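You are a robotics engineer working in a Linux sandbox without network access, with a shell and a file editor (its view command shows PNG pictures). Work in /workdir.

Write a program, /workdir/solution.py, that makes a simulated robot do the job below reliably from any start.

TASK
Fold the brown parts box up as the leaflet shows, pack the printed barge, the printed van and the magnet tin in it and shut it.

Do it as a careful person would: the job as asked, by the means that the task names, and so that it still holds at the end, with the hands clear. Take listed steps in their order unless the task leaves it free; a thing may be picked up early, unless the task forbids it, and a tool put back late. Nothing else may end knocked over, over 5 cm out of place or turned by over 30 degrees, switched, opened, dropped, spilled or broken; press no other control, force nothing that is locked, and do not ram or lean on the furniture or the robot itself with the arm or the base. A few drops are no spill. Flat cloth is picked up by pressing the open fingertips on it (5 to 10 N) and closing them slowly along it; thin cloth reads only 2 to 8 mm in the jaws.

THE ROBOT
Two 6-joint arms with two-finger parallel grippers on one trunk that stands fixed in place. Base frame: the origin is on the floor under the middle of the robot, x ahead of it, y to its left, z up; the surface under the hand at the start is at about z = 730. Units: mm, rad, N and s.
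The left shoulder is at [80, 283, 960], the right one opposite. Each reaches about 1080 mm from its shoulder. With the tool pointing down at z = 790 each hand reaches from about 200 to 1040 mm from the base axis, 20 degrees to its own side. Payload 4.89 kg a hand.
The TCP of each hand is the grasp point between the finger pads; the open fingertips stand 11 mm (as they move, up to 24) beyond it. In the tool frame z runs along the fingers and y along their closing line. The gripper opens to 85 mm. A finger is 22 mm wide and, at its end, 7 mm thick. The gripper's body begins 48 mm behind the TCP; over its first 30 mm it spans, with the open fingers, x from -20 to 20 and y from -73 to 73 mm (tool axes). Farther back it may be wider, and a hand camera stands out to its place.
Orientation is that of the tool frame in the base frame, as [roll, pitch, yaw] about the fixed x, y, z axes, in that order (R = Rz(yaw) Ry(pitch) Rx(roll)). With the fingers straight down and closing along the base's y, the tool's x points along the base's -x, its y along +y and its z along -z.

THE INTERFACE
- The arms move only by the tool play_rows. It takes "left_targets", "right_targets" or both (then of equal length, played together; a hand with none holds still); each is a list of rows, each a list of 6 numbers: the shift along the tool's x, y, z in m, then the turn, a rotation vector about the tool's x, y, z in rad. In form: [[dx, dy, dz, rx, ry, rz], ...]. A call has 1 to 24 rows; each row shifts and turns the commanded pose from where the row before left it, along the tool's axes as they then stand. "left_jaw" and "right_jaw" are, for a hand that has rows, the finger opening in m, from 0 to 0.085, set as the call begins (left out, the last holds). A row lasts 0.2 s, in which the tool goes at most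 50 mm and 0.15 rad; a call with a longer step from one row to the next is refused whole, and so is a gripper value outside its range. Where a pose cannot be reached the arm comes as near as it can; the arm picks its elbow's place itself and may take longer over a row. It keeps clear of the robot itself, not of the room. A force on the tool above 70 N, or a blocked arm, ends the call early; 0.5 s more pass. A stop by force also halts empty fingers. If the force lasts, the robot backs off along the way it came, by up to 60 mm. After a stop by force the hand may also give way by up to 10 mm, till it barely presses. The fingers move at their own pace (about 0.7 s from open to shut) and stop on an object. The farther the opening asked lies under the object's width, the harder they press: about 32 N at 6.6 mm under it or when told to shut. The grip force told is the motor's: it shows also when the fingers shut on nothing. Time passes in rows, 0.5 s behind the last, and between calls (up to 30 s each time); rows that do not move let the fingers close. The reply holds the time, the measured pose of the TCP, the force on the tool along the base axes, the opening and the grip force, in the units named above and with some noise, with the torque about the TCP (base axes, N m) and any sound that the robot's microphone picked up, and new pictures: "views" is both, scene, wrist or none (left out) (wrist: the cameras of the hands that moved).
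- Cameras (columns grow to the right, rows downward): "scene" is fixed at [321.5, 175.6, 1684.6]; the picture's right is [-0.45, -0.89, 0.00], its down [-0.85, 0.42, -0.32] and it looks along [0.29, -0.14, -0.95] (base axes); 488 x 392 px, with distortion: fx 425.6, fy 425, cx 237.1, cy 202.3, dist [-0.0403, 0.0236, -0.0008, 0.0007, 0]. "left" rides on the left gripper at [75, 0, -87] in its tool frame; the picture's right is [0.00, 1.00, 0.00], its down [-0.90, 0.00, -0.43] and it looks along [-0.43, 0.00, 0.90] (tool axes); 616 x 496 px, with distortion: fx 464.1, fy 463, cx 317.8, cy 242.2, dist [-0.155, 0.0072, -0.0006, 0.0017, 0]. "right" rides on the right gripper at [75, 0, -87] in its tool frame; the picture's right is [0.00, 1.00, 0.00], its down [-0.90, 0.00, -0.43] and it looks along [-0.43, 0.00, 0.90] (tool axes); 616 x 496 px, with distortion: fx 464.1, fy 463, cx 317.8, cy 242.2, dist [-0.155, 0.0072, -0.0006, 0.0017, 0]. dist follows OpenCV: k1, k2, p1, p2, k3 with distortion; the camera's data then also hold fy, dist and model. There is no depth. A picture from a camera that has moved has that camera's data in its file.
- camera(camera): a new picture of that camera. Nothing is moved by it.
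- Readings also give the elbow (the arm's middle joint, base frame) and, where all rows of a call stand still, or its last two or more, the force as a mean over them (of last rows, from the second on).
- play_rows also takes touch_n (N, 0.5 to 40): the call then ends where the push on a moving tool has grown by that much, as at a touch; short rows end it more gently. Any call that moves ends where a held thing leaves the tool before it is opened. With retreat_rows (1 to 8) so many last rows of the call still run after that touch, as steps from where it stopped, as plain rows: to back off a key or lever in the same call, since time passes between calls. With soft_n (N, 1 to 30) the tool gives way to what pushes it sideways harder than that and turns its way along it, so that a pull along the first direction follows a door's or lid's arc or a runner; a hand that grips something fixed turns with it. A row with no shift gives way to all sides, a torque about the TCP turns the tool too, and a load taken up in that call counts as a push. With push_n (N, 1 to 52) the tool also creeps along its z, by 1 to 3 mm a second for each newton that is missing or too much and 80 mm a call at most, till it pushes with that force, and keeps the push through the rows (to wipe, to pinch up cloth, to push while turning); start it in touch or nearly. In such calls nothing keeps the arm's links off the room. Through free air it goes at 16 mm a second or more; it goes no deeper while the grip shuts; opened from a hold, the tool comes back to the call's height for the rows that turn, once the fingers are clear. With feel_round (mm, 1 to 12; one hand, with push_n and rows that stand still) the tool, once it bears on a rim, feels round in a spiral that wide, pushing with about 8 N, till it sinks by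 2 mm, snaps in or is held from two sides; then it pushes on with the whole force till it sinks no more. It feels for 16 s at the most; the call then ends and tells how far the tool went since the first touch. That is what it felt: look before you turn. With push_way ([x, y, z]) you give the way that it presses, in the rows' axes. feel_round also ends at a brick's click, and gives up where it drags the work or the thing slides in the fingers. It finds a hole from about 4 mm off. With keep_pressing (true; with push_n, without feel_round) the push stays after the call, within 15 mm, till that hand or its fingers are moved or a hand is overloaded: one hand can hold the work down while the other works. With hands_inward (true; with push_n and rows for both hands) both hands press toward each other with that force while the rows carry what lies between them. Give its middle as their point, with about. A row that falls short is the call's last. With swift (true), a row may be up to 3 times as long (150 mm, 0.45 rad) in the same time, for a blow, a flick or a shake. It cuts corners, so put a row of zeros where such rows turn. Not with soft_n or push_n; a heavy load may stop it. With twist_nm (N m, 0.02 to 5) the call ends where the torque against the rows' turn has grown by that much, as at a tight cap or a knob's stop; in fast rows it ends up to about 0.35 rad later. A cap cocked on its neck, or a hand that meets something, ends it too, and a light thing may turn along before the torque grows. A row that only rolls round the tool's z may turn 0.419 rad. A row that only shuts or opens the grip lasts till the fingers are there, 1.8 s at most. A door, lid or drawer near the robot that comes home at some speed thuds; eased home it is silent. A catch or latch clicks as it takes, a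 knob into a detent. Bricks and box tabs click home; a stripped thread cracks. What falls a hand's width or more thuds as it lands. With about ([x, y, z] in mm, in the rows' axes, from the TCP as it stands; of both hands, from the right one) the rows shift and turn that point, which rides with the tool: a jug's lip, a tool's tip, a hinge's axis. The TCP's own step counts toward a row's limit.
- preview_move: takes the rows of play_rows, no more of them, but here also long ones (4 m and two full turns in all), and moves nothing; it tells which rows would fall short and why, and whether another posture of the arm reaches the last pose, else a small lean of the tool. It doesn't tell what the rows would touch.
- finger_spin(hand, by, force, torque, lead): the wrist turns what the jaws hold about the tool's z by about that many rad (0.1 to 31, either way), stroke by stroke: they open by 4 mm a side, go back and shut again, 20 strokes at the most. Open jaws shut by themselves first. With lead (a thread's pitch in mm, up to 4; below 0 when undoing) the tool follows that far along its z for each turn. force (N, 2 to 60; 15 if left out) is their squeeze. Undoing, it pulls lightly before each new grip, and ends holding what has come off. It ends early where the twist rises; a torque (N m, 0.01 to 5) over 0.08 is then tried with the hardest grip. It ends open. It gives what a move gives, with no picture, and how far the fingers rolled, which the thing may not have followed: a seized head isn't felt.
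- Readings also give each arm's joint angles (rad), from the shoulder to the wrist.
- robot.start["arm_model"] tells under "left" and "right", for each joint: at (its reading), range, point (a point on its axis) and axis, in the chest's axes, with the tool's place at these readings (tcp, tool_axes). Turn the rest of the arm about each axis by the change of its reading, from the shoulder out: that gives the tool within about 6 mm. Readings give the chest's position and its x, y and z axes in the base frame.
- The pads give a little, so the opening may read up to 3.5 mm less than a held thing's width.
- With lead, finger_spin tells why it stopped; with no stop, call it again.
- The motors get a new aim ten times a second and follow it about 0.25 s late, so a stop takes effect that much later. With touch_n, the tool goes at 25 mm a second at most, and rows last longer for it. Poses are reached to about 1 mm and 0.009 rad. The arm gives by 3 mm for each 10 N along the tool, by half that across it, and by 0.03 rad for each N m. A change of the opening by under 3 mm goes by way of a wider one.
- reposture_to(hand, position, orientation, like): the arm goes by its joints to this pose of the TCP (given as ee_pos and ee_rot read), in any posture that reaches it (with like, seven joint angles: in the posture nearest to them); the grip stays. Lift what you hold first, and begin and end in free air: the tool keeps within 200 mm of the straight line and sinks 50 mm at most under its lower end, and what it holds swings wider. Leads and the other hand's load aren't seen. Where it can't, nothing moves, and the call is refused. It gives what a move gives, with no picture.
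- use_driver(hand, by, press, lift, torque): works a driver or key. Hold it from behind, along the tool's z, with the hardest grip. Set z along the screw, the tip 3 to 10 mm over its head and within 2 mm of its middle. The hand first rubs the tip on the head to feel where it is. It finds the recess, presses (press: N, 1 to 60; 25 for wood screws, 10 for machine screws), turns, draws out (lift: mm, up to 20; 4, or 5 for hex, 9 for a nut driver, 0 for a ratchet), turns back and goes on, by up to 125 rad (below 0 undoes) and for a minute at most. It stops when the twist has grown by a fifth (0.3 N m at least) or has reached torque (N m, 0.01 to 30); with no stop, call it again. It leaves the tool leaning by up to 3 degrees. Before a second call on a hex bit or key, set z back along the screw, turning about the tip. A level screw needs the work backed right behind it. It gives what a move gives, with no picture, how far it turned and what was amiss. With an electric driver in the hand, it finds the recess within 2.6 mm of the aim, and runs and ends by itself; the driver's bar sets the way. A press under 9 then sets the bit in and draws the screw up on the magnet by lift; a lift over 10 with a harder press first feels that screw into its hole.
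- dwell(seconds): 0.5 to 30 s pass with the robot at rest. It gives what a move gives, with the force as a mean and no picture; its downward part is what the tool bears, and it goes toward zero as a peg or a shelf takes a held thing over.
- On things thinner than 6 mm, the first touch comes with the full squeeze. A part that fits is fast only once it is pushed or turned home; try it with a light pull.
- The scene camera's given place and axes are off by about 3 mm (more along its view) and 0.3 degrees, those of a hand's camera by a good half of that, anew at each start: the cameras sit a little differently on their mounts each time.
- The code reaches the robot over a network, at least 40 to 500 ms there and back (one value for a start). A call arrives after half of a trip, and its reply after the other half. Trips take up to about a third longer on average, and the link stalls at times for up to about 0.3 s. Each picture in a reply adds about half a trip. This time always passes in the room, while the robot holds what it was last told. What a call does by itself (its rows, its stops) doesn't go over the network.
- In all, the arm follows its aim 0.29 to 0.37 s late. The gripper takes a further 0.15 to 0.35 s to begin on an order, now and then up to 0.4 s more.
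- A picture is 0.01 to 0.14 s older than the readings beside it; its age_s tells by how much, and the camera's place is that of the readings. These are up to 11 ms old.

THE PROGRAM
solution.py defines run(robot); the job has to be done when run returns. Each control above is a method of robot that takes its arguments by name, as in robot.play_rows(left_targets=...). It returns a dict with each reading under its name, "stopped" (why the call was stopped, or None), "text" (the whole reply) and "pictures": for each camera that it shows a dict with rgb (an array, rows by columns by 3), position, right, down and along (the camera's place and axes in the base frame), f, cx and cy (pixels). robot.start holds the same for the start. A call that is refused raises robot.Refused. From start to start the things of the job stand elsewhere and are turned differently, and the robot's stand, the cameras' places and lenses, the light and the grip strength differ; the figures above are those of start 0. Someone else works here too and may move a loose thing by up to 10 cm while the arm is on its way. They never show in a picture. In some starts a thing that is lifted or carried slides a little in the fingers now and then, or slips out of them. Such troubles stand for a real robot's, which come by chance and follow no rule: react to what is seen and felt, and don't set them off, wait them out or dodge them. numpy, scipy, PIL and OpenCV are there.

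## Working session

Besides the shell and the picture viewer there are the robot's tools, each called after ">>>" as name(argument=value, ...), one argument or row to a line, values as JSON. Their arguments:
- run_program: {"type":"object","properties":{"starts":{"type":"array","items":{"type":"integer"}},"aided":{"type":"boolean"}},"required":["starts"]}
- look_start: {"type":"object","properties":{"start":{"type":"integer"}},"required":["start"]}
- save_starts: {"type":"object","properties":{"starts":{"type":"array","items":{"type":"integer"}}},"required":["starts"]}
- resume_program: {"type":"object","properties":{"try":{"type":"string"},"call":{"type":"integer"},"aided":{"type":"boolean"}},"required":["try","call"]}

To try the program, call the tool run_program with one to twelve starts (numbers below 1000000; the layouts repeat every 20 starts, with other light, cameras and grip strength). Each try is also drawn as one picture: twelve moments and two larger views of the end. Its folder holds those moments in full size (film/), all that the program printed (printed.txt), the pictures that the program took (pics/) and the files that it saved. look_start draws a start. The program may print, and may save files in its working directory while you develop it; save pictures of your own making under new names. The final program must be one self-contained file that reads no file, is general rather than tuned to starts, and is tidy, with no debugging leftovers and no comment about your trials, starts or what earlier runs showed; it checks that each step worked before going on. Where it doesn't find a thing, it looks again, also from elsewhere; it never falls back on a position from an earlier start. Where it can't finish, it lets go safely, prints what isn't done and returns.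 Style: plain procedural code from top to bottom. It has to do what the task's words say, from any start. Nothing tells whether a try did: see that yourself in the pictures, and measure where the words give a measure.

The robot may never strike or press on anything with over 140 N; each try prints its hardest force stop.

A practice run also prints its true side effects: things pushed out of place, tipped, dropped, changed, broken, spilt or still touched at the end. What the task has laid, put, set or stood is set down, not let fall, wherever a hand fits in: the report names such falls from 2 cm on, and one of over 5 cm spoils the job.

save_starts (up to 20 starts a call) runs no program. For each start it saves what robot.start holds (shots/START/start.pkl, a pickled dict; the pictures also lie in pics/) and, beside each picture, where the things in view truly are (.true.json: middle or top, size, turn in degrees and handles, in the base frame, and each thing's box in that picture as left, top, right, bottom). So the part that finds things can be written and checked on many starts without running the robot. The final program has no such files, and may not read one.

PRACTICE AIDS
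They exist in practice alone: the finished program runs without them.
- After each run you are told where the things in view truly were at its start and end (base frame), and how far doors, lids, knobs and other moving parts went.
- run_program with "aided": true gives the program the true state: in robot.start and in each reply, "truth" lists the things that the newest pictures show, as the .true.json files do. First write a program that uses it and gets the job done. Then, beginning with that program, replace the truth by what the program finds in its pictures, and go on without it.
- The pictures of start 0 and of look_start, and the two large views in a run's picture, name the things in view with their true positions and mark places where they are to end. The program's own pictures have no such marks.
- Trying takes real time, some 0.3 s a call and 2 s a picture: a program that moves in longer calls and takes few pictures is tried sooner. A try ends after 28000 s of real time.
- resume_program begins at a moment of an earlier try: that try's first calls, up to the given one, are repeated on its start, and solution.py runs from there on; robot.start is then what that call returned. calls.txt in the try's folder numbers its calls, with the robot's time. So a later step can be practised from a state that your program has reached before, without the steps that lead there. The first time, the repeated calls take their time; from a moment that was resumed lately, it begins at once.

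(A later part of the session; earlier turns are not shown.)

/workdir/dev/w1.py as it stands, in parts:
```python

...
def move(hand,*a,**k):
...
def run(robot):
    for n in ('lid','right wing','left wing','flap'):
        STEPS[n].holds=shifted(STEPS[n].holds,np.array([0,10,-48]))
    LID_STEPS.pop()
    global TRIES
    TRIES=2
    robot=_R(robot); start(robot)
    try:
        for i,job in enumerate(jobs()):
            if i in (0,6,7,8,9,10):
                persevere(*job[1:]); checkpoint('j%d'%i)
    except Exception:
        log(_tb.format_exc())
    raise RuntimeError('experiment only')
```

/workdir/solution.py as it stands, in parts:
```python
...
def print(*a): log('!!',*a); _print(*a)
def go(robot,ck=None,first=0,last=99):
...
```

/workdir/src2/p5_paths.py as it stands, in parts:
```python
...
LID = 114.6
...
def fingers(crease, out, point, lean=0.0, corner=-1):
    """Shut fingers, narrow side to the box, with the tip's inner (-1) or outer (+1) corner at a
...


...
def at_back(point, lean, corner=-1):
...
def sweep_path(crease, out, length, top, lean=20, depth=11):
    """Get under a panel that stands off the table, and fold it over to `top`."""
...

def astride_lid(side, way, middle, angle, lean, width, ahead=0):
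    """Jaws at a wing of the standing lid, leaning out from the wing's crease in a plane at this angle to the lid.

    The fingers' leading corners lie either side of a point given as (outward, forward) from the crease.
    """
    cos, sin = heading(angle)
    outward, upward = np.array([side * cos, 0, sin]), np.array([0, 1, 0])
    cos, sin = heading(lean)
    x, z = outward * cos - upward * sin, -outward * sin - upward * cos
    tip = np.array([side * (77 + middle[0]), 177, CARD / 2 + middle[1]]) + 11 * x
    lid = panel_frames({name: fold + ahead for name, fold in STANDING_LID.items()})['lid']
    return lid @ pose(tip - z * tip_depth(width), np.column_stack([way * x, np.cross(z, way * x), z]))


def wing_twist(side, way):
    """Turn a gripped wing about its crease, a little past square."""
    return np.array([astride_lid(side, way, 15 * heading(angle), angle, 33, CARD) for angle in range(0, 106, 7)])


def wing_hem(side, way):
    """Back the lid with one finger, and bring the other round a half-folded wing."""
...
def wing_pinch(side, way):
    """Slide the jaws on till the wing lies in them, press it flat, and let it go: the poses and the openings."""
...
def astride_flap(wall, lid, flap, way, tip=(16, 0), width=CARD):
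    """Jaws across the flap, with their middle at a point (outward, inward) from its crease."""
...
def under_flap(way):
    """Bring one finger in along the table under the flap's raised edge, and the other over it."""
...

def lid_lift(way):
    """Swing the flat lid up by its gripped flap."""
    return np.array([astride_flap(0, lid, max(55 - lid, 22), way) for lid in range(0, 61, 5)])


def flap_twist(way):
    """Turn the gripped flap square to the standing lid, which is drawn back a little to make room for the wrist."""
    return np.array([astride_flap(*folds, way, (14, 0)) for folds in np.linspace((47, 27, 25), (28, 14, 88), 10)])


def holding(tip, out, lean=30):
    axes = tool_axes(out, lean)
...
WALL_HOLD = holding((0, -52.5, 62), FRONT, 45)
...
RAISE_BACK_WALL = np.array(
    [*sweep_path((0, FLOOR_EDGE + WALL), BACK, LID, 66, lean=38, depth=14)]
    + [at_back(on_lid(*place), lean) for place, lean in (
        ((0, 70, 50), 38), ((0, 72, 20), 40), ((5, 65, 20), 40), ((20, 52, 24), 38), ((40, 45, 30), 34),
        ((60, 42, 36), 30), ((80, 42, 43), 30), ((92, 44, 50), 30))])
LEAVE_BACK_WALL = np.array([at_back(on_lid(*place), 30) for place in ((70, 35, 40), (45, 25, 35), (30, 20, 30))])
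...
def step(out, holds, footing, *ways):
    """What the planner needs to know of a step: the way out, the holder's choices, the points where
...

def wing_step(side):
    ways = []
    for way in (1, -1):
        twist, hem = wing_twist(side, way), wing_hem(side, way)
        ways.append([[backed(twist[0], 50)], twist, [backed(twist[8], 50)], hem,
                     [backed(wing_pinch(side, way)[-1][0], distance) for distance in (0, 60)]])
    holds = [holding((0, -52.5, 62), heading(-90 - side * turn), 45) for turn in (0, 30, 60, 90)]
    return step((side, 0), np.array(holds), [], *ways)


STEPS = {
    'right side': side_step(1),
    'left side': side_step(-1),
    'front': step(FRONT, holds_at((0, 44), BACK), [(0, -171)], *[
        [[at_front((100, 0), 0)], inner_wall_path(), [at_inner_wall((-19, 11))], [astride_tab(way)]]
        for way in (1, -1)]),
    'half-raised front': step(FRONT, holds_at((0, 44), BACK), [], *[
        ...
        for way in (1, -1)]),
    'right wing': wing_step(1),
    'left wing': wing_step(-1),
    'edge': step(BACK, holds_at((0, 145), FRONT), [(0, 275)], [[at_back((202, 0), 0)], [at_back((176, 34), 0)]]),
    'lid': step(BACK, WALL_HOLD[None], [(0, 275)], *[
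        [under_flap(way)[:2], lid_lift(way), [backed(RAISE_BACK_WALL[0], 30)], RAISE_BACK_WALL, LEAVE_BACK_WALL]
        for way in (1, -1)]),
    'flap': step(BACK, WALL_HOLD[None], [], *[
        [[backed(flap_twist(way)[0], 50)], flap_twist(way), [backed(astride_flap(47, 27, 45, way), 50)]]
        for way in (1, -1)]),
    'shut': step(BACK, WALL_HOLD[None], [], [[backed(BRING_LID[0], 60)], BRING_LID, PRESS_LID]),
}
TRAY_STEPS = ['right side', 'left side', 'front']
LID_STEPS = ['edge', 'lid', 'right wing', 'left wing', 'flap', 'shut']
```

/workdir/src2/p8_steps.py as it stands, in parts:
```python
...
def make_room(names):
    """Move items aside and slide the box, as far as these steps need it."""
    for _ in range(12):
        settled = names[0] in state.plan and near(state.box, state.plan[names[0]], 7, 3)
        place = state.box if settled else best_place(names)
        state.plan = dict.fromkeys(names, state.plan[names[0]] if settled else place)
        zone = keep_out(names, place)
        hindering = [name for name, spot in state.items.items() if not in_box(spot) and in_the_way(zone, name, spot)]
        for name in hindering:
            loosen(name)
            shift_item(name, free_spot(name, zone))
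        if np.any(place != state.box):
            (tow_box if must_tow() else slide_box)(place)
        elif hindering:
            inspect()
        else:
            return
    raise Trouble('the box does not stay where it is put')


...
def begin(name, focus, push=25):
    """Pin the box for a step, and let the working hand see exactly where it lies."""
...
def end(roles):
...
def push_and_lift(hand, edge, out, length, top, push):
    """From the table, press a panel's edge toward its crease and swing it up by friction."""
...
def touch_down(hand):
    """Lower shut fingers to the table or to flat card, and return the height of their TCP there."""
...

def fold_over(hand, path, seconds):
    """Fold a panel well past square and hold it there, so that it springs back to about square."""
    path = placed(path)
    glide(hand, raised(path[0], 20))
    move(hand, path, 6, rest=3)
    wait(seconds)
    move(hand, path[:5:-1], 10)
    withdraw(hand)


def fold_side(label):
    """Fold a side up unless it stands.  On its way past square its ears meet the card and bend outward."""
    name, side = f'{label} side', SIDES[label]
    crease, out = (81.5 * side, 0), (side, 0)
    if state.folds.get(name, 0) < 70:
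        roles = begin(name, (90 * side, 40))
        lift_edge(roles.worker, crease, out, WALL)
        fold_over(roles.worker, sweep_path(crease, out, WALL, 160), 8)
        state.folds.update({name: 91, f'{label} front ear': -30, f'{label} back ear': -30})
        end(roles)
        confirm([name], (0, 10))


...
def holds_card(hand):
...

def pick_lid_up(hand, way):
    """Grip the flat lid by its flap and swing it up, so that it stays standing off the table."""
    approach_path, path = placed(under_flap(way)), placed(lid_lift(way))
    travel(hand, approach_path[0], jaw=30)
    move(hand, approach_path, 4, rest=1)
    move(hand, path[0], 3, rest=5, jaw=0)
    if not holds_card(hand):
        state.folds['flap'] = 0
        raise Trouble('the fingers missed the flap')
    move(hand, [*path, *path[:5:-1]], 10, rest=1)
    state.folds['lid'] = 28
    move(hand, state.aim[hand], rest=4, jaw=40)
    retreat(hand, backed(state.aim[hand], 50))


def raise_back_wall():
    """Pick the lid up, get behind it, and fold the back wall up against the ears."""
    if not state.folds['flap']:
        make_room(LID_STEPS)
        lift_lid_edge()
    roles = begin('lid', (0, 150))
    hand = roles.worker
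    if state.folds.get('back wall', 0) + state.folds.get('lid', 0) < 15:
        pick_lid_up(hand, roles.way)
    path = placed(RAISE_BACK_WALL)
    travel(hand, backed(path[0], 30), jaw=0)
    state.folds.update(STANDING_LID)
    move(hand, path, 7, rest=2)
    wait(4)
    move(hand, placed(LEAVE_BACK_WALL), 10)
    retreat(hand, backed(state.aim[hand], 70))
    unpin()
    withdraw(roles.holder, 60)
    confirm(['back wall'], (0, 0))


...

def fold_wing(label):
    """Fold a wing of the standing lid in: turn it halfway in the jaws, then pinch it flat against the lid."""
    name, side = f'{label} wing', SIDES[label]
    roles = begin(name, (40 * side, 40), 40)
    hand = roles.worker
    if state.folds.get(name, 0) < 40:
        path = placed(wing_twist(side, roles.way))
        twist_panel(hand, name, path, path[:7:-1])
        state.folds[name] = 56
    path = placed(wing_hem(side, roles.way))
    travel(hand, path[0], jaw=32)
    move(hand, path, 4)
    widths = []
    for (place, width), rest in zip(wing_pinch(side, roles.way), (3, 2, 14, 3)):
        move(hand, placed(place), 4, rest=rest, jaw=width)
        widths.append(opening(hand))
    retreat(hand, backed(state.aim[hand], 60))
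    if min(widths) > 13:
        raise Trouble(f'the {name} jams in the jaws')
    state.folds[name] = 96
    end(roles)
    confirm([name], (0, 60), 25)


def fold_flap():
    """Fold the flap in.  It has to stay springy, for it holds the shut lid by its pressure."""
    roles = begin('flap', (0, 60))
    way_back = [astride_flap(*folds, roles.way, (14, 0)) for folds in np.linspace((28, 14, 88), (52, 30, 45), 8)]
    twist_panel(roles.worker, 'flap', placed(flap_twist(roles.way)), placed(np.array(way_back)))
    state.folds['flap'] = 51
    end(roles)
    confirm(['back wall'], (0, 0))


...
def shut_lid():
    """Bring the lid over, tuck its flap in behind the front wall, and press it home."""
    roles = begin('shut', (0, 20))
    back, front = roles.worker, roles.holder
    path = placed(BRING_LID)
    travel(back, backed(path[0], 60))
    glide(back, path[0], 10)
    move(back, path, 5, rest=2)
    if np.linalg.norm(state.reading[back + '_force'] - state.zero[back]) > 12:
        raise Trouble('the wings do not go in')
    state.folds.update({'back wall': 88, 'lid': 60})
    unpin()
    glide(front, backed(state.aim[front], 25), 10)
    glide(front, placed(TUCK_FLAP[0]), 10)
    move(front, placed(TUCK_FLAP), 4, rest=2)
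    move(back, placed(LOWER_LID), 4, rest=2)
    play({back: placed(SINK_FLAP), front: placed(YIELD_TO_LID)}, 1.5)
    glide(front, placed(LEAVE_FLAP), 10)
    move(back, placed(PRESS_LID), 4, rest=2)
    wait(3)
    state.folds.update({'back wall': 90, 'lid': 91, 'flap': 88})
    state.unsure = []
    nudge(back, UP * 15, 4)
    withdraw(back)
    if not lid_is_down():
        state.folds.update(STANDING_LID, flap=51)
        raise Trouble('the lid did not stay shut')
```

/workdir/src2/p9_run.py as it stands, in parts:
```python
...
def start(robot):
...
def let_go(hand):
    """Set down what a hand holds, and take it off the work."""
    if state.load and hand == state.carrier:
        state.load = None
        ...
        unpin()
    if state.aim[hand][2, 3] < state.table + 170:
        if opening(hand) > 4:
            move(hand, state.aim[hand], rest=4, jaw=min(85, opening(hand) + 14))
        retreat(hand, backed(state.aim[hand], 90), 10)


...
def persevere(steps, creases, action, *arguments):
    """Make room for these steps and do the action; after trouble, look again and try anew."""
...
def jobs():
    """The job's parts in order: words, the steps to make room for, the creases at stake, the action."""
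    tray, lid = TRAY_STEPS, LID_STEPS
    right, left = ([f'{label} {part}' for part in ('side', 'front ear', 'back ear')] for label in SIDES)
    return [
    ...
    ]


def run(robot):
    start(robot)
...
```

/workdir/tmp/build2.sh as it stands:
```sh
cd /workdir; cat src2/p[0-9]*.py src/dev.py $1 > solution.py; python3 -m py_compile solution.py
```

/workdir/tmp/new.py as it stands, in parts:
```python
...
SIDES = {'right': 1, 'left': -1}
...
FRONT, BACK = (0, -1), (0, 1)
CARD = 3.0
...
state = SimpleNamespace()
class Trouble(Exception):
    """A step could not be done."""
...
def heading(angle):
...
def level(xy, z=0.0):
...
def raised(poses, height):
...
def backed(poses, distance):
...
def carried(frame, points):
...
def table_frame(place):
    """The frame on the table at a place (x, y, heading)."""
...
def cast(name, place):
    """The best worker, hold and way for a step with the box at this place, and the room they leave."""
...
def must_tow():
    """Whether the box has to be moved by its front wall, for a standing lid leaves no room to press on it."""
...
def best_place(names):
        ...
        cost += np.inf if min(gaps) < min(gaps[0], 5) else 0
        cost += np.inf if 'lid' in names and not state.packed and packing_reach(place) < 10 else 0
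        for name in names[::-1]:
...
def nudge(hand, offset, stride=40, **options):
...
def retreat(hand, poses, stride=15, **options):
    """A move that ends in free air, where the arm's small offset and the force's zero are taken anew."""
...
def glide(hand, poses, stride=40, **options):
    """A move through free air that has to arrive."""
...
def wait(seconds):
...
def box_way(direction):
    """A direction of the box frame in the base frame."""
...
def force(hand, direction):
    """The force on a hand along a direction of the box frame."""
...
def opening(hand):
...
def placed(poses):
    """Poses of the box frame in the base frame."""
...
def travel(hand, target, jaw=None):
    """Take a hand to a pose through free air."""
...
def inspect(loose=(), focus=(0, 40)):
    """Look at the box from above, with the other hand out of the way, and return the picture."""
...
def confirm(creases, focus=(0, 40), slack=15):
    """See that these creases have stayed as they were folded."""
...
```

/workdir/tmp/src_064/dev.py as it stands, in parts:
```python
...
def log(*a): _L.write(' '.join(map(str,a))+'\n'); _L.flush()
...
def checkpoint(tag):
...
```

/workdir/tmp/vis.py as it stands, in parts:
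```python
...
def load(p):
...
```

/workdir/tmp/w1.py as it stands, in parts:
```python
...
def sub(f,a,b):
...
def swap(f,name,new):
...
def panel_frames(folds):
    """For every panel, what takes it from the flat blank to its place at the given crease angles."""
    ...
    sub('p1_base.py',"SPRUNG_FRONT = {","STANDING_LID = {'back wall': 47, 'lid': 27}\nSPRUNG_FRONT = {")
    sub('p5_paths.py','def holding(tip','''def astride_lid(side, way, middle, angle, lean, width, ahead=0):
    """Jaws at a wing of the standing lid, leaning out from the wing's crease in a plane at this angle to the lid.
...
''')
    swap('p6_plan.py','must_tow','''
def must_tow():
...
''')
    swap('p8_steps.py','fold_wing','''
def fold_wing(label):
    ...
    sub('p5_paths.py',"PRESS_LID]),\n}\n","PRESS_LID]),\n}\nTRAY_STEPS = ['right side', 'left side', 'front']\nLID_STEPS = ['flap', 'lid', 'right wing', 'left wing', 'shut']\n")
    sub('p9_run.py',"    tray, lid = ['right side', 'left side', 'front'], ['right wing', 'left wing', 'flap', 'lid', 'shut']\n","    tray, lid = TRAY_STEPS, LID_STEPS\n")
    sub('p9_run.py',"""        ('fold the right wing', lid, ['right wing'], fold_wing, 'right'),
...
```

```bash
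cd /workdir && grep -B9 "KeyError" runs/067_start110/log.txt | cut -c1-150; cat > tmp/w4.py <<'E'
from w1 import sub,swap
swap('p5_paths.py','lid_lift','''
def lid_lift(grip):
    """Swing the flat lid up from this grip on its flap, which straightens on the way."""
    grip = np.linalg.inv(panel_frames({'flap': 50})['flap']) @ grip
    return np.array([panel_frames({'lid': lid, 'flap': max(50 - lid, 25)})['flap'] @ grip for lid in range(0, 61, 5)])
''')
sub('p5_paths.py',"lid_lift(way), [backed(RAISE_BACK_WALL[0], 30)], RAISE_BACK_WALL, LEAVE_BACK_WALL]","lid_lift(astride_flap(0, 0, 50, way)),\n         [backed(RAISE_BACK_WALL[0], 30)], RAISE_BACK_WALL, LEAVE_BACK_WALL]")
swap('p8_steps.py','pick_lid_up','''
def pick_lid_up(hand, way):
    """Grip the flat lid by its flap and swing it up, pressing toward its crease so that the box stays down."""
    path = placed(under_flap(way))
    travel(hand, path[0], jaw=30)
    move(hand, path, 4)
    move(hand, placed(astride_flap(0, 0, 50, way, (16, 3), 12)), 4, rest=3, jaw=12)
    move(hand, state.aim[hand], rest=6, jaw=0)
    if not holds_card(hand):
        state.folds['flap'] = 0
        raise Trouble('the fingers missed the flap')
    for _ in range(6):
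        push = force(hand, level(BACK))
        if push > 7:
            break
        nudge(hand, box_way(level(FRONT)) * min(3, (10 - push) / 2.5), 2, rest=3)
    else:
        raise Trouble('the lid does not bear on the fingers')
    path = placed(lid_lift(np.linalg.inv(table_frame(state.box)) @ state.aim[hand]))
    move(hand, [*path, *path[:6:-1]], 10, rest=1)
    state.folds['lid'] = 28
    move(hand, state.aim[hand], rest=4, jaw=40)
    retreat(hand, backed(state.aim[hand], 50))
''')
sub('p9_run.py',"""    if state.aim[hand][2, 3] < state.table + 170:
        if opening(hand) > 4:""","""    if state.aim[hand][2, 3] < state.table + 200:
        if opening(hand) > 1.2:""")
sub('p9_run.py',"jaw=min(85, opening(hand) + 14))","jaw=min(85, opening(hand) + (14 if opening(hand) > 10 else 30)))")
E
cd tmp && python3 w4.py && cd .. && python3 - <<'E'
p='/workdir/dev/w1.py'; s=open(p).read()
s=s.replace("def run(robot):",'''_pick=pick_lid_up
def pick_lid_up(hand,way):
    if not OLD: return _pick(hand,way)
    path = placed(sweep_path((0, 219.6), BACK, 37.4, 84, lean=0))
    travel(hand, raised(path[0], 50))
    glide(hand, raised(path[0], 5), 10)
    move(hand, path, 5, rest=4)
    state.folds['flap'] = 51
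    move(hand, placed(at_back((165.5, 8), 0)), 4, rest=2)
    edge = placed(at_back((158.6, 0), 0))
    edge[2, 3] = touch_down(hand) + 0.5
    push_and_lift(hand, edge, BACK, LID, 60, 8)
    nudge(hand, box_way((0, 75, 0)), 10)
    state.folds['lid'] = 28
def run(robot):
    global OLD''').replace("persevere(*job[1:]); checkpoint('j%d'%i)","persevere(*job[1:]); checkpoint('j%d'%i)\n                if i==0: OLD=-20<state.box[1]<40; log('OLD',OLD)").replace("TRIES=2","TRIES=1")
open(p,'w').write(s)
E
sh tmp/build2.sh dev/w1.py
```

```text
  File "solution.py", line 1221, in see_box
    fits = [] if state.box is None else [fit_box(picture, state.box, state.folds, loose)]
                                         ~~~~~~~^^^^^^^^^^^^^^^^^^^^^^^^^^^^^^^^^^^^^^^^
  File "solution.py", line 2186, in g
    t=_t.time(); r=f(*a,**k); after(r,a,_t.time()-t); return r
                              ~~~~~^^^^^^^^^^^^^^^^^
  File "solution.py", line 2191, in <lambda>
    _wrap('fit_box',lambda r,a,t:log('   fit %.2f'%r.agreement,r.place,{''.join(w[0] for w in n.split()):round(r.folds[n]) for n in (a[3] if len(a)>3 
                                                                                                               ~~~~~~~^^^
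KeyError: 'back wall'
```

>>> run_program(
  starts=[110,101,104],
  aided=true,
)

```text
start 110: the program crashed; ended at 461 s after 214 calls; force stops 0; side effects: none; picture: runs/068_start110/film.png
truly, at the start (base frame, mm): brown parts box middle [593.0, 105.0, 731.0], turned 13.0 degrees; printed barge middle [396.0, 168.0, 739.0], turned -114.0 degrees; brown parts box inside top [593.0, 106.0, 733.0], turned 13.0 degrees; printed van middle [754.0, -138.0, 739.0], turned 134.0 degrees; magnet tin middle [766.0, -24.0, 738.0], turned 137.0 degrees; brown parts box lid middle [556.0, 264.0, 731.0], turned to -0.0 degrees (shut 90.0, open 0.0); brown parts box lid flap middle [539.0, 336.0, 731.0], turned to 0.0 degrees (shut 90.0, open 0.0); brown parts box left front ear middle [512.0, -4.0, 731.0], turned to -0.0 degrees (shut 90.0, open 0.0); brown parts box inner wall middle [624.0, -28.0, 731.0], turned to 0.0 degrees (shut 90.0, open 0.0); brown parts box left lid wing middle [465.0, 245.0, 731.0], turned to 0.0 degrees (shut 90.0, open 0.0); brown parts box right lid wing middle [647.0, 287.0, 731.0], turned to 0.0 degrees (shut 90.0, open 0.0); brown parts box back wall middle [574.0, 187.0, 731.0], turned to -0.0 degrees (shut 90.0, open 0.0); brown parts box wall top middle [619.0, -3.0, 731.0], turned to -0.0 degrees (shut 90.0, open 0.0); brown parts box left back ear middle [473.0, 162.0, 731.0], turned to 0.0 degrees (shut 90.0, open 0.0); brown parts box front wall middle [613.0, 22.0, 731.0], turned to -0.0 degrees (shut 90.0, open 0.0); brown parts box right back ear middle [676.0, 210.0, 731.0], turned to 0.0 degrees (shut 90.0, open 0.0)
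truly, at the end (base frame, mm): brown parts box middle [601.0, 106.0, 731.0], turned 14.0 degrees; printed barge middle [396.0, 168.0, 739.0], turned -114.0 degrees; brown parts box inside top [600.0, 108.0, 733.0], turned 14.0 degrees; printed van middle [754.0, -138.0, 739.0], turned 134.0 degrees; magnet tin middle [766.0, -24.0, 738.0], turned 137.0 degrees; brown parts box lid flap middle [574.0, 216.0, 889.0], turned to 44.2 degrees (shut 90.0, open 0.0); brown parts box right lid wing middle [653.0, 214.0, 825.0], turned to 92.3 degrees (shut 90.0, open 0.0); brown parts box lid middle [575.0, 211.0, 819.0], turned to 29.1 degrees (shut 90.0, open 0.0); brown parts box left lid wing middle [506.0, 178.0, 825.0], turned to 95.3 degrees (shut 90.0, open 0.0); brown parts box back wall middle [583.0, 181.0, 748.0], turned to 46.0 degrees (shut 90.0, open 0.0); brown parts box front wall middle [620.0, 24.0, 732.0], turned to 0.9 degrees (shut 90.0, open 0.0); brown parts box right side middle [702.0, 131.0, 732.0], turned to 0.1 degrees (shut 90.0, open 0.0); brown parts box wall top middle [626.0, -1.0, 732.0], turned to -0.0 degrees (shut 90.0, open 0.0); brown parts box right front ear middle [722.0, 46.0, 732.0], turned to 1.1 degrees (shut 90.0, open 0.0); brown parts box inner wall middle [632.0, -26.0, 733.0], turned to -0.0 degrees (shut 90.0, open 0.0); brown parts box left side middle [499.0, 82.0, 732.0], turned to 0.1 degrees (shut 90.0, open 0.0)
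truly, parts that move: brown parts box lid turns from 90 (shut) to 0 (open) degrees: -0 at the start, -0 to 56 on the way, 29.1 at the end; brown parts box lid flap turns from 90 (shut) to 0 (open) degrees: 0 at the start, 0 to 84.9 on the way, 44.2 at the end; brown parts box left front ear turns from 90 (shut) to 0 (open) degrees: -0 at the start, -0 to 1.5 on the way, 1.1 at the end; brown parts box inner wall turns from 90 (shut) to 0 (open) degrees: 0 at the start, 0 to 0 on the way, -0 at the end; brown parts box left lid wing turns from 90 (shut) to 0 (open) degrees: 0 at the start, 0 to 170.5 on the way, 95.3 at the end; brown parts box right lid wing turns from 90 (shut) to 0 (open) degrees: 0 at the start, 0 to 169.1 on the way, 92.3 at the end; brown parts box back wall turns from 90 (shut) to 0 (open) degrees: -0 at the start, -0.1 to 91.6 on the way, 46 at the end; brown parts box wall top turns from 90 (shut) to 0 (open) degrees: -0 at the start, -0 to -0 on the way, -0 at the end
Traceback (most recent call last):
  File "solution.py", line 2271, in run
    raise RuntimeError('experiment only')
RuntimeError: experiment only

start 101: the program crashed; ended at 511 s after 214 calls; force stops 0; side effects: none; picture: runs/068_start101/film.png
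truly, at the start (base frame, mm): brown parts box middle [558.0, -9.0, 731.0], turned -46.0 degrees; printed barge middle [360.0, 94.0, 739.0], turned 172.0 degrees; brown parts box inside top [559.0, -7.0, 733.0], turned -46.0 degrees; printed van middle [674.0, -198.0, 739.0], turned -97.0 degrees; magnet tin middle [844.0, -260.0, 738.0], turned -115.0 degrees; brown parts box left lid wing middle [613.0, 174.0, 731.0], turned to 0.0 degrees (shut 90.0, open 0.0); brown parts box left back ear middle [546.0, 124.0, 731.0], turned to 0.0 degrees (shut 90.0, open 0.0); brown parts box lid middle [676.0, 105.0, 731.0], turned to -0.0 degrees (shut 90.0, open 0.0); brown parts box lid flap middle [729.0, 157.0, 731.0], turned to 0.0 degrees (shut 90.0, open 0.0); brown parts box back wall middle [619.0, 50.0, 731.0], turned to -0.0 degrees (shut 90.0, open 0.0); brown parts box left side middle [486.0, 66.0, 731.0], turned to 0.0 degrees (shut 90.0, open 0.0); parts box leaflet middle [838.0, 245.0, 863.0], turned -44.0 degrees; brown parts box right front ear middle [568.0, -144.0, 731.0], turned to -0.0 degrees (shut 90.0, open 0.0); brown parts box inner wall middle [460.0, -103.0, 731.0], turned to 0.0 degrees (shut 90.0, open 0.0); brown parts box right lid wing middle [742.0, 39.0, 731.0], turned to 0.0 degrees (shut 90.0, open 0.0); brown parts box wall top middle [479.0, -85.0, 731.0], turned to -0.0 degrees (shut 90.0, open 0.0)
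truly, at the end (base frame, mm): brown parts box middle [477.0, -64.0, 731.0], turned -46.0 degrees; printed barge middle [360.0, 94.0, 739.0], turned 172.0 degrees; brown parts box inside top [479.0, -63.0, 733.0], turned -46.0 degrees; printed van middle [674.0, -198.0, 739.0], turned -97.0 degrees; magnet tin middle [844.0, -260.0, 738.0], turned -115.0 degrees; brown parts box lid flap middle [561.0, 16.0, 888.0], turned to 45.6 degrees (shut 90.0, open 0.0); brown parts box right lid wing middle [597.0, -53.0, 826.0], turned to 97.2 degrees (shut 90.0, open 0.0); brown parts box lid middle [555.0, 11.0, 819.0], turned to 26.8 degrees (shut 90.0, open 0.0); brown parts box left lid wing middle [492.0, 55.0, 826.0], turned to 96.7 degrees (shut 90.0, open 0.0); brown parts box back wall middle [533.0, -11.0, 748.0], turned to 46.7 degrees (shut 90.0, open 0.0); brown parts box right side middle [550.0, -139.0, 732.0], turned to 0.2 degrees (shut 90.0, open 0.0); brown parts box right back ear middle [610.0, -81.0, 732.0], turned to 0.0 degrees (shut 90.0, open 0.0); brown parts box front wall middle [417.0, -123.0, 732.0], turned to 0.9 degrees (shut 90.0, open 0.0); brown parts box left side middle [405.0, 10.0, 732.0], turned to 0.1 degrees (shut 90.0, open 0.0); brown parts box left back ear middle [465.0, 68.0, 732.0], turned to 0.0 degrees (shut 90.0, open 0.0); brown parts box wall top middle [398.0, -141.0, 732.0], turned to -0.0 degrees (shut 90.0, open 0.0)
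truly, parts that move: brown parts box left lid wing turns from 90 (shut) to 0 (open) degrees: 0 at the start, -0.1 to 170 on the way, 96.7 at the end; brown parts box left back ear turns from 90 (shut) to 0 (open) degrees: 0 at the start, 0 to 0 on the way, 0 at the end; brown parts box lid turns from 90 (shut) to 0 (open) degrees: -0 at the start, -0 to 56.1 on the way, 26.8 at the end; brown parts box lid flap turns from 90 (shut) to 0 (open) degrees: 0 at the start, 0 to 89.7 on the way, 45.6 at the end; brown parts box back wall turns from 90 (shut) to 0 (open) degrees: -0 at the start, -0.1 to 95.8 on the way, 46.7 at the end; brown parts box left side turns from 90 (shut) to 0 (open) degrees: 0 at the start, 0 to 0.1 on the way, 0.1 at the end; brown parts box right front ear turns from 90 (shut) to 0 (open) degrees: -0 at the start, -0 to 1.4 on the way, 1.1 at the end; brown parts box inner wall turns from 90 (shut) to 0 (open) degrees: 0 at the start, 0 to 0 on the way, -0 at the end
Traceback (most recent call last):
  File "solution.py", line 2271, in run
    raise RuntimeError('experiment only')
RuntimeError: experiment only

start 104: the program crashed; ended at 514 s after 223 calls; force stops 0; side effects: none; picture: runs/068_start104/film.png
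truly, at the start (base frame, mm): brown parts box middle [579.0, -155.0, 731.0], turned -36.0 degrees; printed barge middle [545.0, 154.0, 739.0], turned -21.0 degrees; brown parts box inside top [580.0, -153.0, 733.0], turned -36.0 degrees; printed van middle [738.0, -257.0, 739.0], turned -53.0 degrees; magnet tin middle [832.0, -190.0, 738.0], turned 49.0 degrees; brown parts box left lid wing middle [601.0, 34.0, 731.0], turned to 0.0 degrees (shut 90.0, open 0.0); brown parts box left back ear middle [544.0, -26.0, 731.0], turned to 0.0 degrees (shut 90.0, open 0.0); brown parts box right front ear middle [612.0, -286.0, 731.0], turned to -0.0 degrees (shut 90.0, open 0.0); brown parts box inner wall middle [499.0, -265.0, 731.0], turned to -0.0 degrees (shut 90.0, open 0.0); brown parts box lid middle [675.0, -23.0, 731.0], turned to -0.0 degrees (shut 90.0, open 0.0); brown parts box wall top middle [514.0, -244.0, 731.0], turned to -0.0 degrees (shut 90.0, open 0.0); brown parts box lid flap middle [719.0, 38.0, 731.0], turned to 0.0 degrees (shut 90.0, open 0.0); brown parts box front wall middle [530.0, -223.0, 731.0], turned to -0.0 degrees (shut 90.0, open 0.0); brown parts box back wall middle [629.0, -87.0, 731.0], turned to -0.0 degrees (shut 90.0, open 0.0); brown parts box left side middle [495.0, -94.0, 731.0], turned to 0.0 degrees (shut 90.0, open 0.0); brown parts box right side middle [664.0, -216.0, 731.0], turned to 0.0 degrees (shut 90.0, open 0.0)
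truly, at the end (base frame, mm): brown parts box middle [541.0, -155.0, 731.0], turned -38.0 degrees; printed barge middle [545.0, 154.0, 739.0], turned -21.0 degrees; brown parts box inside top [542.0, -154.0, 733.0], turned -38.0 degrees; printed van middle [738.0, -257.0, 739.0], turned -53.0 degrees; magnet tin middle [832.0, -190.0, 738.0], turned 49.0 degrees; brown parts box lid flap middle [618.0, -57.0, 885.0], turned to 47.8 degrees (shut 90.0, open 0.0); brown parts box right lid wing middle [661.0, -123.0, 825.0], turned to 97.6 degrees (shut 90.0, open 0.0); brown parts box lid middle [611.0, -66.0, 816.0], turned to 24.2 degrees (shut 90.0, open 0.0); brown parts box left lid wing middle [543.0, -31.0, 825.0], turned to 98.1 degrees (shut 90.0, open 0.0); brown parts box back wall middle [589.0, -94.0, 748.0], turned to 45.1 degrees (shut 90.0, open 0.0); brown parts box right side middle [623.0, -220.0, 732.0], turned to 0.1 degrees (shut 90.0, open 0.0); brown parts box right back ear middle [674.0, -153.0, 732.0], turned to 0.0 degrees (shut 90.0, open 0.0); brown parts box front wall middle [489.0, -222.0, 732.0], turned to 1.1 degrees (shut 90.0, open 0.0); brown parts box left side middle [459.0, -91.0, 732.0], turned to 0.2 degrees (shut 90.0, open 0.0); brown parts box left back ear middle [511.0, -25.0, 732.0], turned to 0.1 degrees (shut 90.0, open 0.0); brown parts box wall top middle [473.0, -242.0, 732.0], turned to -0.0 degrees (shut 90.0, open 0.0)
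truly, parts that move: brown parts box left lid wing turns from 90 (shut) to 0 (open) degrees: 0 at the start, -0.9 to 172 on the way, 98.1 at the end; brown parts box left back ear turns from 90 (shut) to 0 (open) degrees: 0 at the start, 0 to 0.1 on the way, 0.1 at the end; brown parts box right front ear turns from 90 (shut) to 0 (open) degrees: -0 at the start, -0 to 2.5 on the way, 1.3 at the end; brown parts box inner wall turns from 90 (shut) to 0 (open) degrees: -0 at the start, -0 to -0 on the way, -0 at the end; brown parts box lid turns from 90 (shut) to 0 (open) degrees: -0 at the start, -0 to 55.9 on the way, 24.2 at the end; brown parts box wall top turns from 90 (shut) to 0 (open) degrees: -0 at the start, -0 to -0 on the way, -0 at the end; brown parts box lid flap turns from 90 (shut) to 0 (open) degrees: 0 at the start, 0 to 90.3 on the way, 47.8 at the end; brown parts box front wall turns from 90 (shut) to 0 (open) degrees: -0 at the start, -0 to 3.1 on the way, 1.1 at the end
Traceback (most recent call last):
  File "solution.py", line 2271, in run
    raise RuntimeError('experiment only')
RuntimeError: experiment only
```

```bash
cd /workdir; for s in 110 101 104; do echo == $s; sed -n '/CHECKPOINT j6/,$p' runs/068_start$s/log.txt | grep 'CAM\|!!\|stopped\|short\|Error\|fit .*[wl].: \|s pick_lid\|pick_lid_up<raise_back_wall [lr] ' | sed 's/ l[bf]e=[-0-9]*//g; s/ r[bf]e=[-0-9]*//g; s/ fw=[0-9]//; s/CAM [a-z]* //; s/look_from<//; s/look_down<//; s/fit \(....\) \[.*\]/fit \1/; s/pick_lid_up<raise_back_wall/P/' | cut -c1-100; done
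```

```text
== 110
62 begin<raise_back_wall 
65 145s pick_lid_up<P l [  0.4 232.8  40.2] F[ 0.7  2.  -0.2] op30.0 
66 147s pick_lid_up<P l [  0.2 244.5  33.2] F[-0.8  0.1 -0.6] op12.0 
67 150s pick_lid_up<P l [  0.5 241.9  33.3] F[ 0.1 -8.8  0.2] op2.7 
68 152s pick_lid_up<P l [  0.4 241.6  32.9] F[ 0.3 -0.5  0.7] op2.7 
69 153s pick_lid_up<P l [  0.6 241.2  33.8] F[-0.9  7.8  1.2] op2.7 
70 159s pick_lid_up<P l [  0.6 176.6 129.3] F[2.  2.7 0.3] op2.7 
71 161s pick_lid_up<P l [  0.3 211.7 101.1] F[-2.5  1.9  2.5] op2.7 
72 pick_lid_up<P l=39 lf=22
73 163s pick_lid_up<P l [  0.7 210.8 100.8] F[-0.1 -0.3 -0.8] op40.1 
95 inspect bw=48 l=29 lf=25
   fit 0.93 {'bw': 49} 0.2s
106 begin<fold_wing bw=48 l=29 lf=25
113 twist_panel<fold_wing bw=43 l=32 lf=25 rlw=104
115 twist_panel<fold_wing l=31 lf=25 rlw=57
123 fold_wing l=26 lf=25 rlw=123
125 fold_wing bw=52 l=28 lf=25 rlw=147
126 287s fold_wing l [ 69.7 104.6 122.8] F[-1.1 -0.   1.3] op9.6 stopped in row 6 (left hand): the h
128 fold_wing l=36 lf=25 rlw=169
130 fold_wing bw=46 l=29 lf=25 rlw=92
140 inspect bw=46 l=29 lf=25 rlw=92
   fit 0.95 {'rw': 96} 0.2s
150 begin<fold_wing bw=46 l=29 lf=25
158 twist_panel<fold_wing bw=45 llw=104 l=30 lf=25
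160 twist_panel<fold_wing llw=56 l=30 lf=25
169 fold_wing llw=125 l=27 lf=24
171 fold_wing bw=52 llw=147 l=28 lf=24
173 fold_wing bw=52 llw=170 l=28 lf=24
175 fold_wing bw=48 llw=95 l=29 lf=24
185 inspect bw=48 llw=95 l=29 lf=24 rlw=92
   fit 0.97 {'lw': 96} 0.2s
195 begin<fold_flap bw=48 l=29 lf=24 rlw=92
201 twist_panel<fold_flap llw=95 l=22 lf=85 rlw=92
203 twist_panel<fold_flap llw=95 l=30 lf=45 rlw=92
214 inspect bw=46 llw=95 l=29 lf=44 rlw=92
   fit 0.96 {'bw': 46} 0.2s
== 101
75 begin<raise_back_wall 
79 194s P l [ -1.1 237.   51.1] F[0.1 3.4 1.1] op0.0 
80 P lf=83
81 197s P l [ -0.3 237.9  32.9] F[-0.   2.7  0.6] op0.0 
82 P lf=82
83 200s touch_down<P l [ -0.9 238.1  27.8] F[0.  1.9 0.4] op0.0 stopped in row 7 (left hand): the fo
84 202s push_and_lift<P l [ -0.1 232.7  28.7] F[-0.6  8.8  0.6] op0.0 
85 206s push_and_lift<P l [  1.5 175.2 125.9] F[2.1 2.8 1.8] op0.0 
86 208s P l [  1.8 249.6 125.3] F[-0.2 -0.1  1. ] op0.0 
102 inspect bw=51 l=27 lf=50
   fit 0.72 {'bw': 46} 0.3s
   fit 0.72 {'bw': 42} 0.2s
113 begin<fold_wing bw=51 l=27 lf=50
121 twist_panel<fold_wing bw=59 l=16 lf=50 rlw=105
123 twist_panel<fold_wing l=17 lf=50 rlw=56
131 fold_wing l=26 lf=50 rlw=125
133 fold_wing bw=55 l=25 lf=49 rlw=148
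135 fold_wing bw=55 l=26 lf=49 rlw=170
137 fold_wing bw=51 l=27 lf=49 rlw=97
148 inspect bw=51 l=27 lf=49 rlw=97
   fit 0.94 {'rw': 96} 0.2s
156 begin<fold_wing bw=51 l=27 lf=49
162 twist_panel<fold_wing bw=52 llw=105 l=22 lf=49
164 twist_panel<fold_wing llw=56 l=22 lf=49
172 fold_wing llw=125 l=24 lf=49
174 fold_wing bw=52 llw=148 l=27 lf=49
176 fold_wing bw=52 llw=170 l=28 lf=49
178 fold_wing bw=49 llw=97 l=27 lf=49
188 inspect bw=49 llw=97 l=27 lf=49 rlw=97
   fit 0.95 {'lw': 96} 0.2s
196 begin<fold_flap bw=49 llw=97 l=27 lf=49
202 twist_panel<fold_flap llw=97 l=18 lf=88 rlw=97
204 twist_panel<fold_flap llw=97 l=36 lf=45 rlw=97
206 494s retreat<twist_panel<fold_flap l [  0.8  64.3 205.9] F[0.1 0.7 0.4] op39.6  left hand out of
207 496s retreat<withdraw<end l [  0.8  64.3 205.8] F[-0.2 -0.5  1.3] op39.6  left hand out of reach
214 inspect bw=47 llw=97 l=27 lf=46 rlw=97
   fit 0.77 {'bw': 44} 0.3s
   fit 0.76 {'bw': 40} 0.2s
== 104
67 begin<raise_back_wall 
72 178s pick_lid_up<P l [ -1.4 233.1  40.7] F[0.1 1.9 0.3] op29.7 
73 180s pick_lid_up<P l [ -1.1 243.9  32.7] F[-1.4 -1.  -0.4] op11.8 
74 182s pick_lid_up<P l [ -1.5 240.6  32.7] F[ 0.7 -8.3 -0.1] op2.8 
75 184s pick_lid_up<P l [ -1.3 240.5  33.9] F[-2.2 -2.2  0.4] op2.8 
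76 186s pick_lid_up<P l [ -1.4 240.2  33.5] F[1.1 4.1 1. ] op2.8 
77 188s pick_lid_up<P l [ -1.4 239.8  34. ] F[-0.5  9.3  1.7] op2.8 
78 193s pick_lid_up<P l [ -1.4 175.6 128. ] F[0.6 2.3 2.8] op2.8 
79 196s pick_lid_up<P l [ -1.3 210.1 101.6] F[1.6 4.2 3. ] op2.8 
80 pick_lid_up<P l=39 lf=22
81 198s pick_lid_up<P l [ -1.7 210.  101.1] F[ 0.1  0.2 -0.9] op40.2 
104 inspect bw=46 l=29 lf=26
   fit 0.86 {'bw': 57} 0.2s
115 begin<fold_wing bw=46 l=29 lf=26
127 twist_panel<fold_wing bw=45 l=29 lf=26 rlw=106
129 twist_panel<fold_wing l=30 lf=26 rlw=57
137 fold_wing l=31 lf=26 rlw=125
138 332s fold_wing r [ 80.4  96.  119.6] F[ 0.1 -1.1 -0.1] op25.6 stopped in row 4 (right hand): the
140 fold_wing bw=44 l=35 lf=26 rlw=149
142 fold_wing bw=45 l=34 lf=26 rlw=172
144 fold_wing bw=45 l=29 lf=26 rlw=98
156 inspect bw=45 l=29 lf=26 rlw=98
   fit 0.94 {'rw': 96} 0.2s
163 begin<fold_wing bw=45 l=28 lf=26
171 twist_panel<fold_wing bw=39 llw=104 l=34 lf=26
173 twist_panel<fold_wing llw=56 l=34 lf=26
181 fold_wing llw=126 l=30 lf=26
182 422s fold_wing l [-83.5  94.7 120.7] F[-0.5 -0.7 -0.6] op25.6 stopped in row 3 (left hand): the 
184 fold_wing llw=151 l=32 lf=26
186 fold_wing llw=172 l=32 lf=26
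188 fold_wing bw=45 llw=98 l=29 lf=26
197 inspect bw=45 llw=98 l=29 lf=26 rlw=98
   fit 0.89 {'lw': 96} 0.2s
205 begin<fold_flap bw=45 llw=98 l=29 lf=26
211 twist_panel<fold_flap llw=98 l=8 lf=90 rlw=98
213 twist_panel<fold_flap llw=98 l=24 lf=53 rlw=98
223 inspect bw=45 llw=98 l=24 lf=48 rlw=98
   fit 0.90 {'bw': 42} 0.2s
```

```bash
cd /workdir && grep "out of reach" runs/068_start101/log.txt | head -1 | cut -c80-330; cat > tmp/w5.py <<'E'
from w1 import sub,swap
swap('p5_paths.py','flap_twist','''
def flap_twist(way):
    """Turn the gripped flap square to the standing lid, and ease it back; the lid gives way to the wrist."""
    return [np.array([astride_flap(*folds, way, (14, 0)) for folds in np.linspace(first, last, 9)])
            for first, last in (((47, 27, 25), (27, 14, 92)), ((27, 14, 92), (46, 26, 50)))]
''')
sub('p5_paths.py',"""    'flap': step(BACK, WALL_HOLD[None], [], *[
        [[backed(flap_twist(way)[0], 50)], flap_twist(way), [backed(astride_flap(47, 27, 45, way), 50)]]
        for way in (1, -1)]),
""","")
sub('p5_paths.py',"""    'right wing': wing_step(1),
    'left wing': wing_step(-1),
""","")
sub('p5_paths.py',"    'shut': step(","    'right wing': wing_step(1),\n    'left wing': wing_step(-1),\n    'flap': flap_step(),\n    'shut': step(")
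swap('p5_paths.py','wing_step','''
def wing_step(side):
    ways = []
    for way in (1, -1):
        twist, back = wing_twist(side, way)
        leaving = wing_pinch(side, way)[-1][0]
        ways.append([[backed(twist[0], 50)], twist, [backed(back[-1], 50)], wing_hem(side, way),
                     [leaving, backed(leaving, 60)]])
    turned = [fingers((0, -58), heading(-90 - side * turn), (0, 54), 45, 1) for turn in (30, 60, 90)]
    return step((side, 0), np.array([WALL_HOLD, *turned]), [], *ways)


def flap_step():
    return step(BACK, WALL_HOLD[None], [], *[
        [[backed(twist[0], 50)], twist, [back[-1], backed(back[-1], 50)]] for twist, back in map(flap_twist, (1, -1))])
''')
swap('p5_paths.py','wing_twist','''
def wing_twist(side, way):
    """Turn a gripped wing about its crease, a little past square, and ease it back."""
    path = np.array([astride_lid(side, way, 15 * heading(angle), angle, 33, CARD) for angle in range(0, 106, 7)])
    return path, path[:7:-1]
''')
swap('p6_plan.py','must_tow','''
def lid_stands():
    """Whether the lid stands off the table.  It then leaves no room to slide the box by pressing on it."""
    return carried(panel_frames(state.folds)['lid'], (0, 219.6, 0))[2] > 35
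''')
sub('p6_plan.py',"must_tow()","lid_stands()")
sub('p8_steps.py',"must_tow()","lid_stands()")
sub('p6_plan.py',"'lid' in names and not","'flap' in names and not")
sub('p8_steps.py',"if state.folds.get('back wall', 0) + state.folds.get('lid', 0) < 15:","if not lid_stands():")
swap('p8_steps.py','twist_panel','''
def twist_panel(hand, name, paths):
    """Grip a panel of the standing lid, turn it along one path, ease it back along the other, and let it go."""
    twist, back = map(placed, paths)
    travel(hand, backed(twist[0], 50), jaw=70)
    move(hand, twist[0], 10)
    move(hand, twist[0], rest=6, jaw=0)
    if holds_card(hand):
        move(hand, twist, 10, rest=6)
    if not holds_card(hand):
        raise Trouble(f'the fingers do not hold the {name}')
    move(hand, back, 10, rest=1)
    move(hand, state.aim[hand], rest=4, jaw=40)
    retreat(hand, backed(state.aim[hand], 50))
''')
swap('p8_steps.py','fold_wing','''
def fold_wing(label):
    """Fold a wing of the standing lid in: turn it halfway in the jaws, then pinch it flat against the lid."""
    name, side = f'{label} wing', SIDES[label]
    roles = begin(name, (40 * side, 40), 35)
    hand, way = roles.worker, roles.way
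    if state.folds.get(name, 0) < 40:
        twist_panel(hand, name, wing_twist(side, way))
        state.folds[name] = 56
    path = placed(wing_hem(side, way))
    travel(hand, path[0], jaw=32)
    move(hand, path, 4)
    *closing, (leaving, wide) = wing_pinch(side, way)
    for place, width in closing:
        move(hand, placed(place), 4, rest=3, jaw=width)
    wait(2.5)
    pinched = opening(hand) < 13
    move(hand, placed(leaving), 4, rest=3, jaw=wide)
    retreat(hand, backed(state.aim[hand], 60))
    if not pinched:
        raise Trouble(f'the {name} jams in the jaws')
    state.folds[name] = 96
    end(roles)
    confirm([name], (0, 60), 20)
''')
swap('p8_steps.py','fold_flap','''
def fold_flap():
    """Fold the flap in.  It has to stay springy, for it holds the shut lid by its pressure."""
    roles = begin('flap', (0, 60))
    twist_panel(roles.worker, 'flap', flap_twist(roles.way))
    state.folds['flap'] = 50
    end(roles)
    inspect(focus=(0, 0))
''')
sub('p8_steps.py',"STANDING_LID, flap=51","STANDING_LID, flap=50")
sub('p9_run.py',"    tray, lid = TRAY_STEPS, LID_STEPS\n","    tray, lid = ['right side', 'left side', 'front'], LID_STEPS\n")
sub('p5_paths.py',"TRAY_STEPS = ['right side', 'left side', 'front']\n","")
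sub('p8_steps.py',"""def fold_over(hand, path, seconds):""","""def fold_over(hand, path):""")
sub('p8_steps.py',"    wait(seconds)\n    move(hand, path[:5:-1], 10)","    wait(8)\n    move(hand, path[:5:-1], 10)")
sub('p8_steps.py',"WALL, 160), 8)","WALL, 160))")
sub('p5_paths.py','''def astride_lid(side, way, middle, angle, lean, width, ahead=0):
    """Jaws at a wing of the standing lid, leaning out from the wing's crease in a plane at this angle to the lid.

    The fingers' leading corners lie either side of a point given as (outward, forward) from the crease.
''','''def astride_lid(side, way, middle, angle, lean, width, ahead=0):
    """Jaws at a wing of the standing lid, leaning out from the wing's crease in a plane at this angle to the lid.

    The fingers' leading corners lie either side of a point given as (outward, forward) from the crease.
    The lid is taken to be pushed forward by the angle `ahead` at each of its two creases.
''')
E
cd tmp && python3 w5.py && cd .. && cat src2/p[0-9]*.py > solution.py && cp solution.py tmp/new.py && python3 -m py_compile solution.py && python3 - <<'E'
import re,ast,sys,builtins
s=open('/workdir/solution.py').read(); t=ast.parse(s)
print('long',[i for i,l in enumerate(s.split('\n'),1) if len(l)>120])
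names=[n.name for n in t.body if isinstance(n,ast.FunctionDef)]+[x.id for n in t.body if isinstance(n,ast.Assign) for tt in n.targets for x in ast.walk(tt) if isinstance(x,ast.Name)]
print('unused',[n for n in names if len(re.findall(r'\b'+n+r'\b',s))<2], 'dups',{n for n in names if names.count(n)>1})
print('blank3',[s[:m.start()].count('\n') for m in re.finditer(r'\n\n\n\n',s)])
sys.path.insert(0,'/workdir/tmp'); import new as S, dis, types
def walk(c):
    for i in dis.get_instructions(c):
        if i.opname=='LOAD_GLOBAL' and not hasattr(S,i.argval) and not hasattr(builtins,i.argval): print('undefined',c.co_name,i.argval)
    for k in c.co_consts:
        if isinstance(k,types.CodeType): walk(k)
walk(compile(s,'s','exec'))
import pickle,glob,numpy as np
n,d=pickle.load(open('/workdir/runs/068_start104/ck_j7.pkl','rb')); vars(S.state).update(d)
log=[]
class R:
    Refused=KeyError
for f in ('travel','move','retreat','wait','end','confirm','inspect'): setattr(S,f,lambda *a,**k: None)
S.begin=lambda name,*a: S.cast(name,S.state.box)
S.opening=lambda h:2.8
S.fold_wing('right'); S.fold_wing('left'); S.fold_flap(); print(S.state.folds,S.lid_stands(),[j[0] for j in S.jobs()][5:12])
E
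cp solution.py tmp/solution_069.py; (OMP_NUM_THREADS=1 timeout 600 python3 tmp/w2.py > tmp/w2.out 2>&1 &)
```

```text
9.6  left hand out of reach, approached as far as the arm can: row 3 (row 3: the arm would meet the other arm; short by 9.0 mm and 0.0 rad)
long []
unused [] dups set()
blank3 []
{'flap': 50, 'lid': np.float64(19.6), 'back wall': 47, 'right wing': 96, 'left wing': 96} True ['fold and lock the front wall', 'lift the edge of the lid', 'raise the back wall', 'fold the right wing', 'fold the left wing', 'fold the flap', 'pack the van']
```

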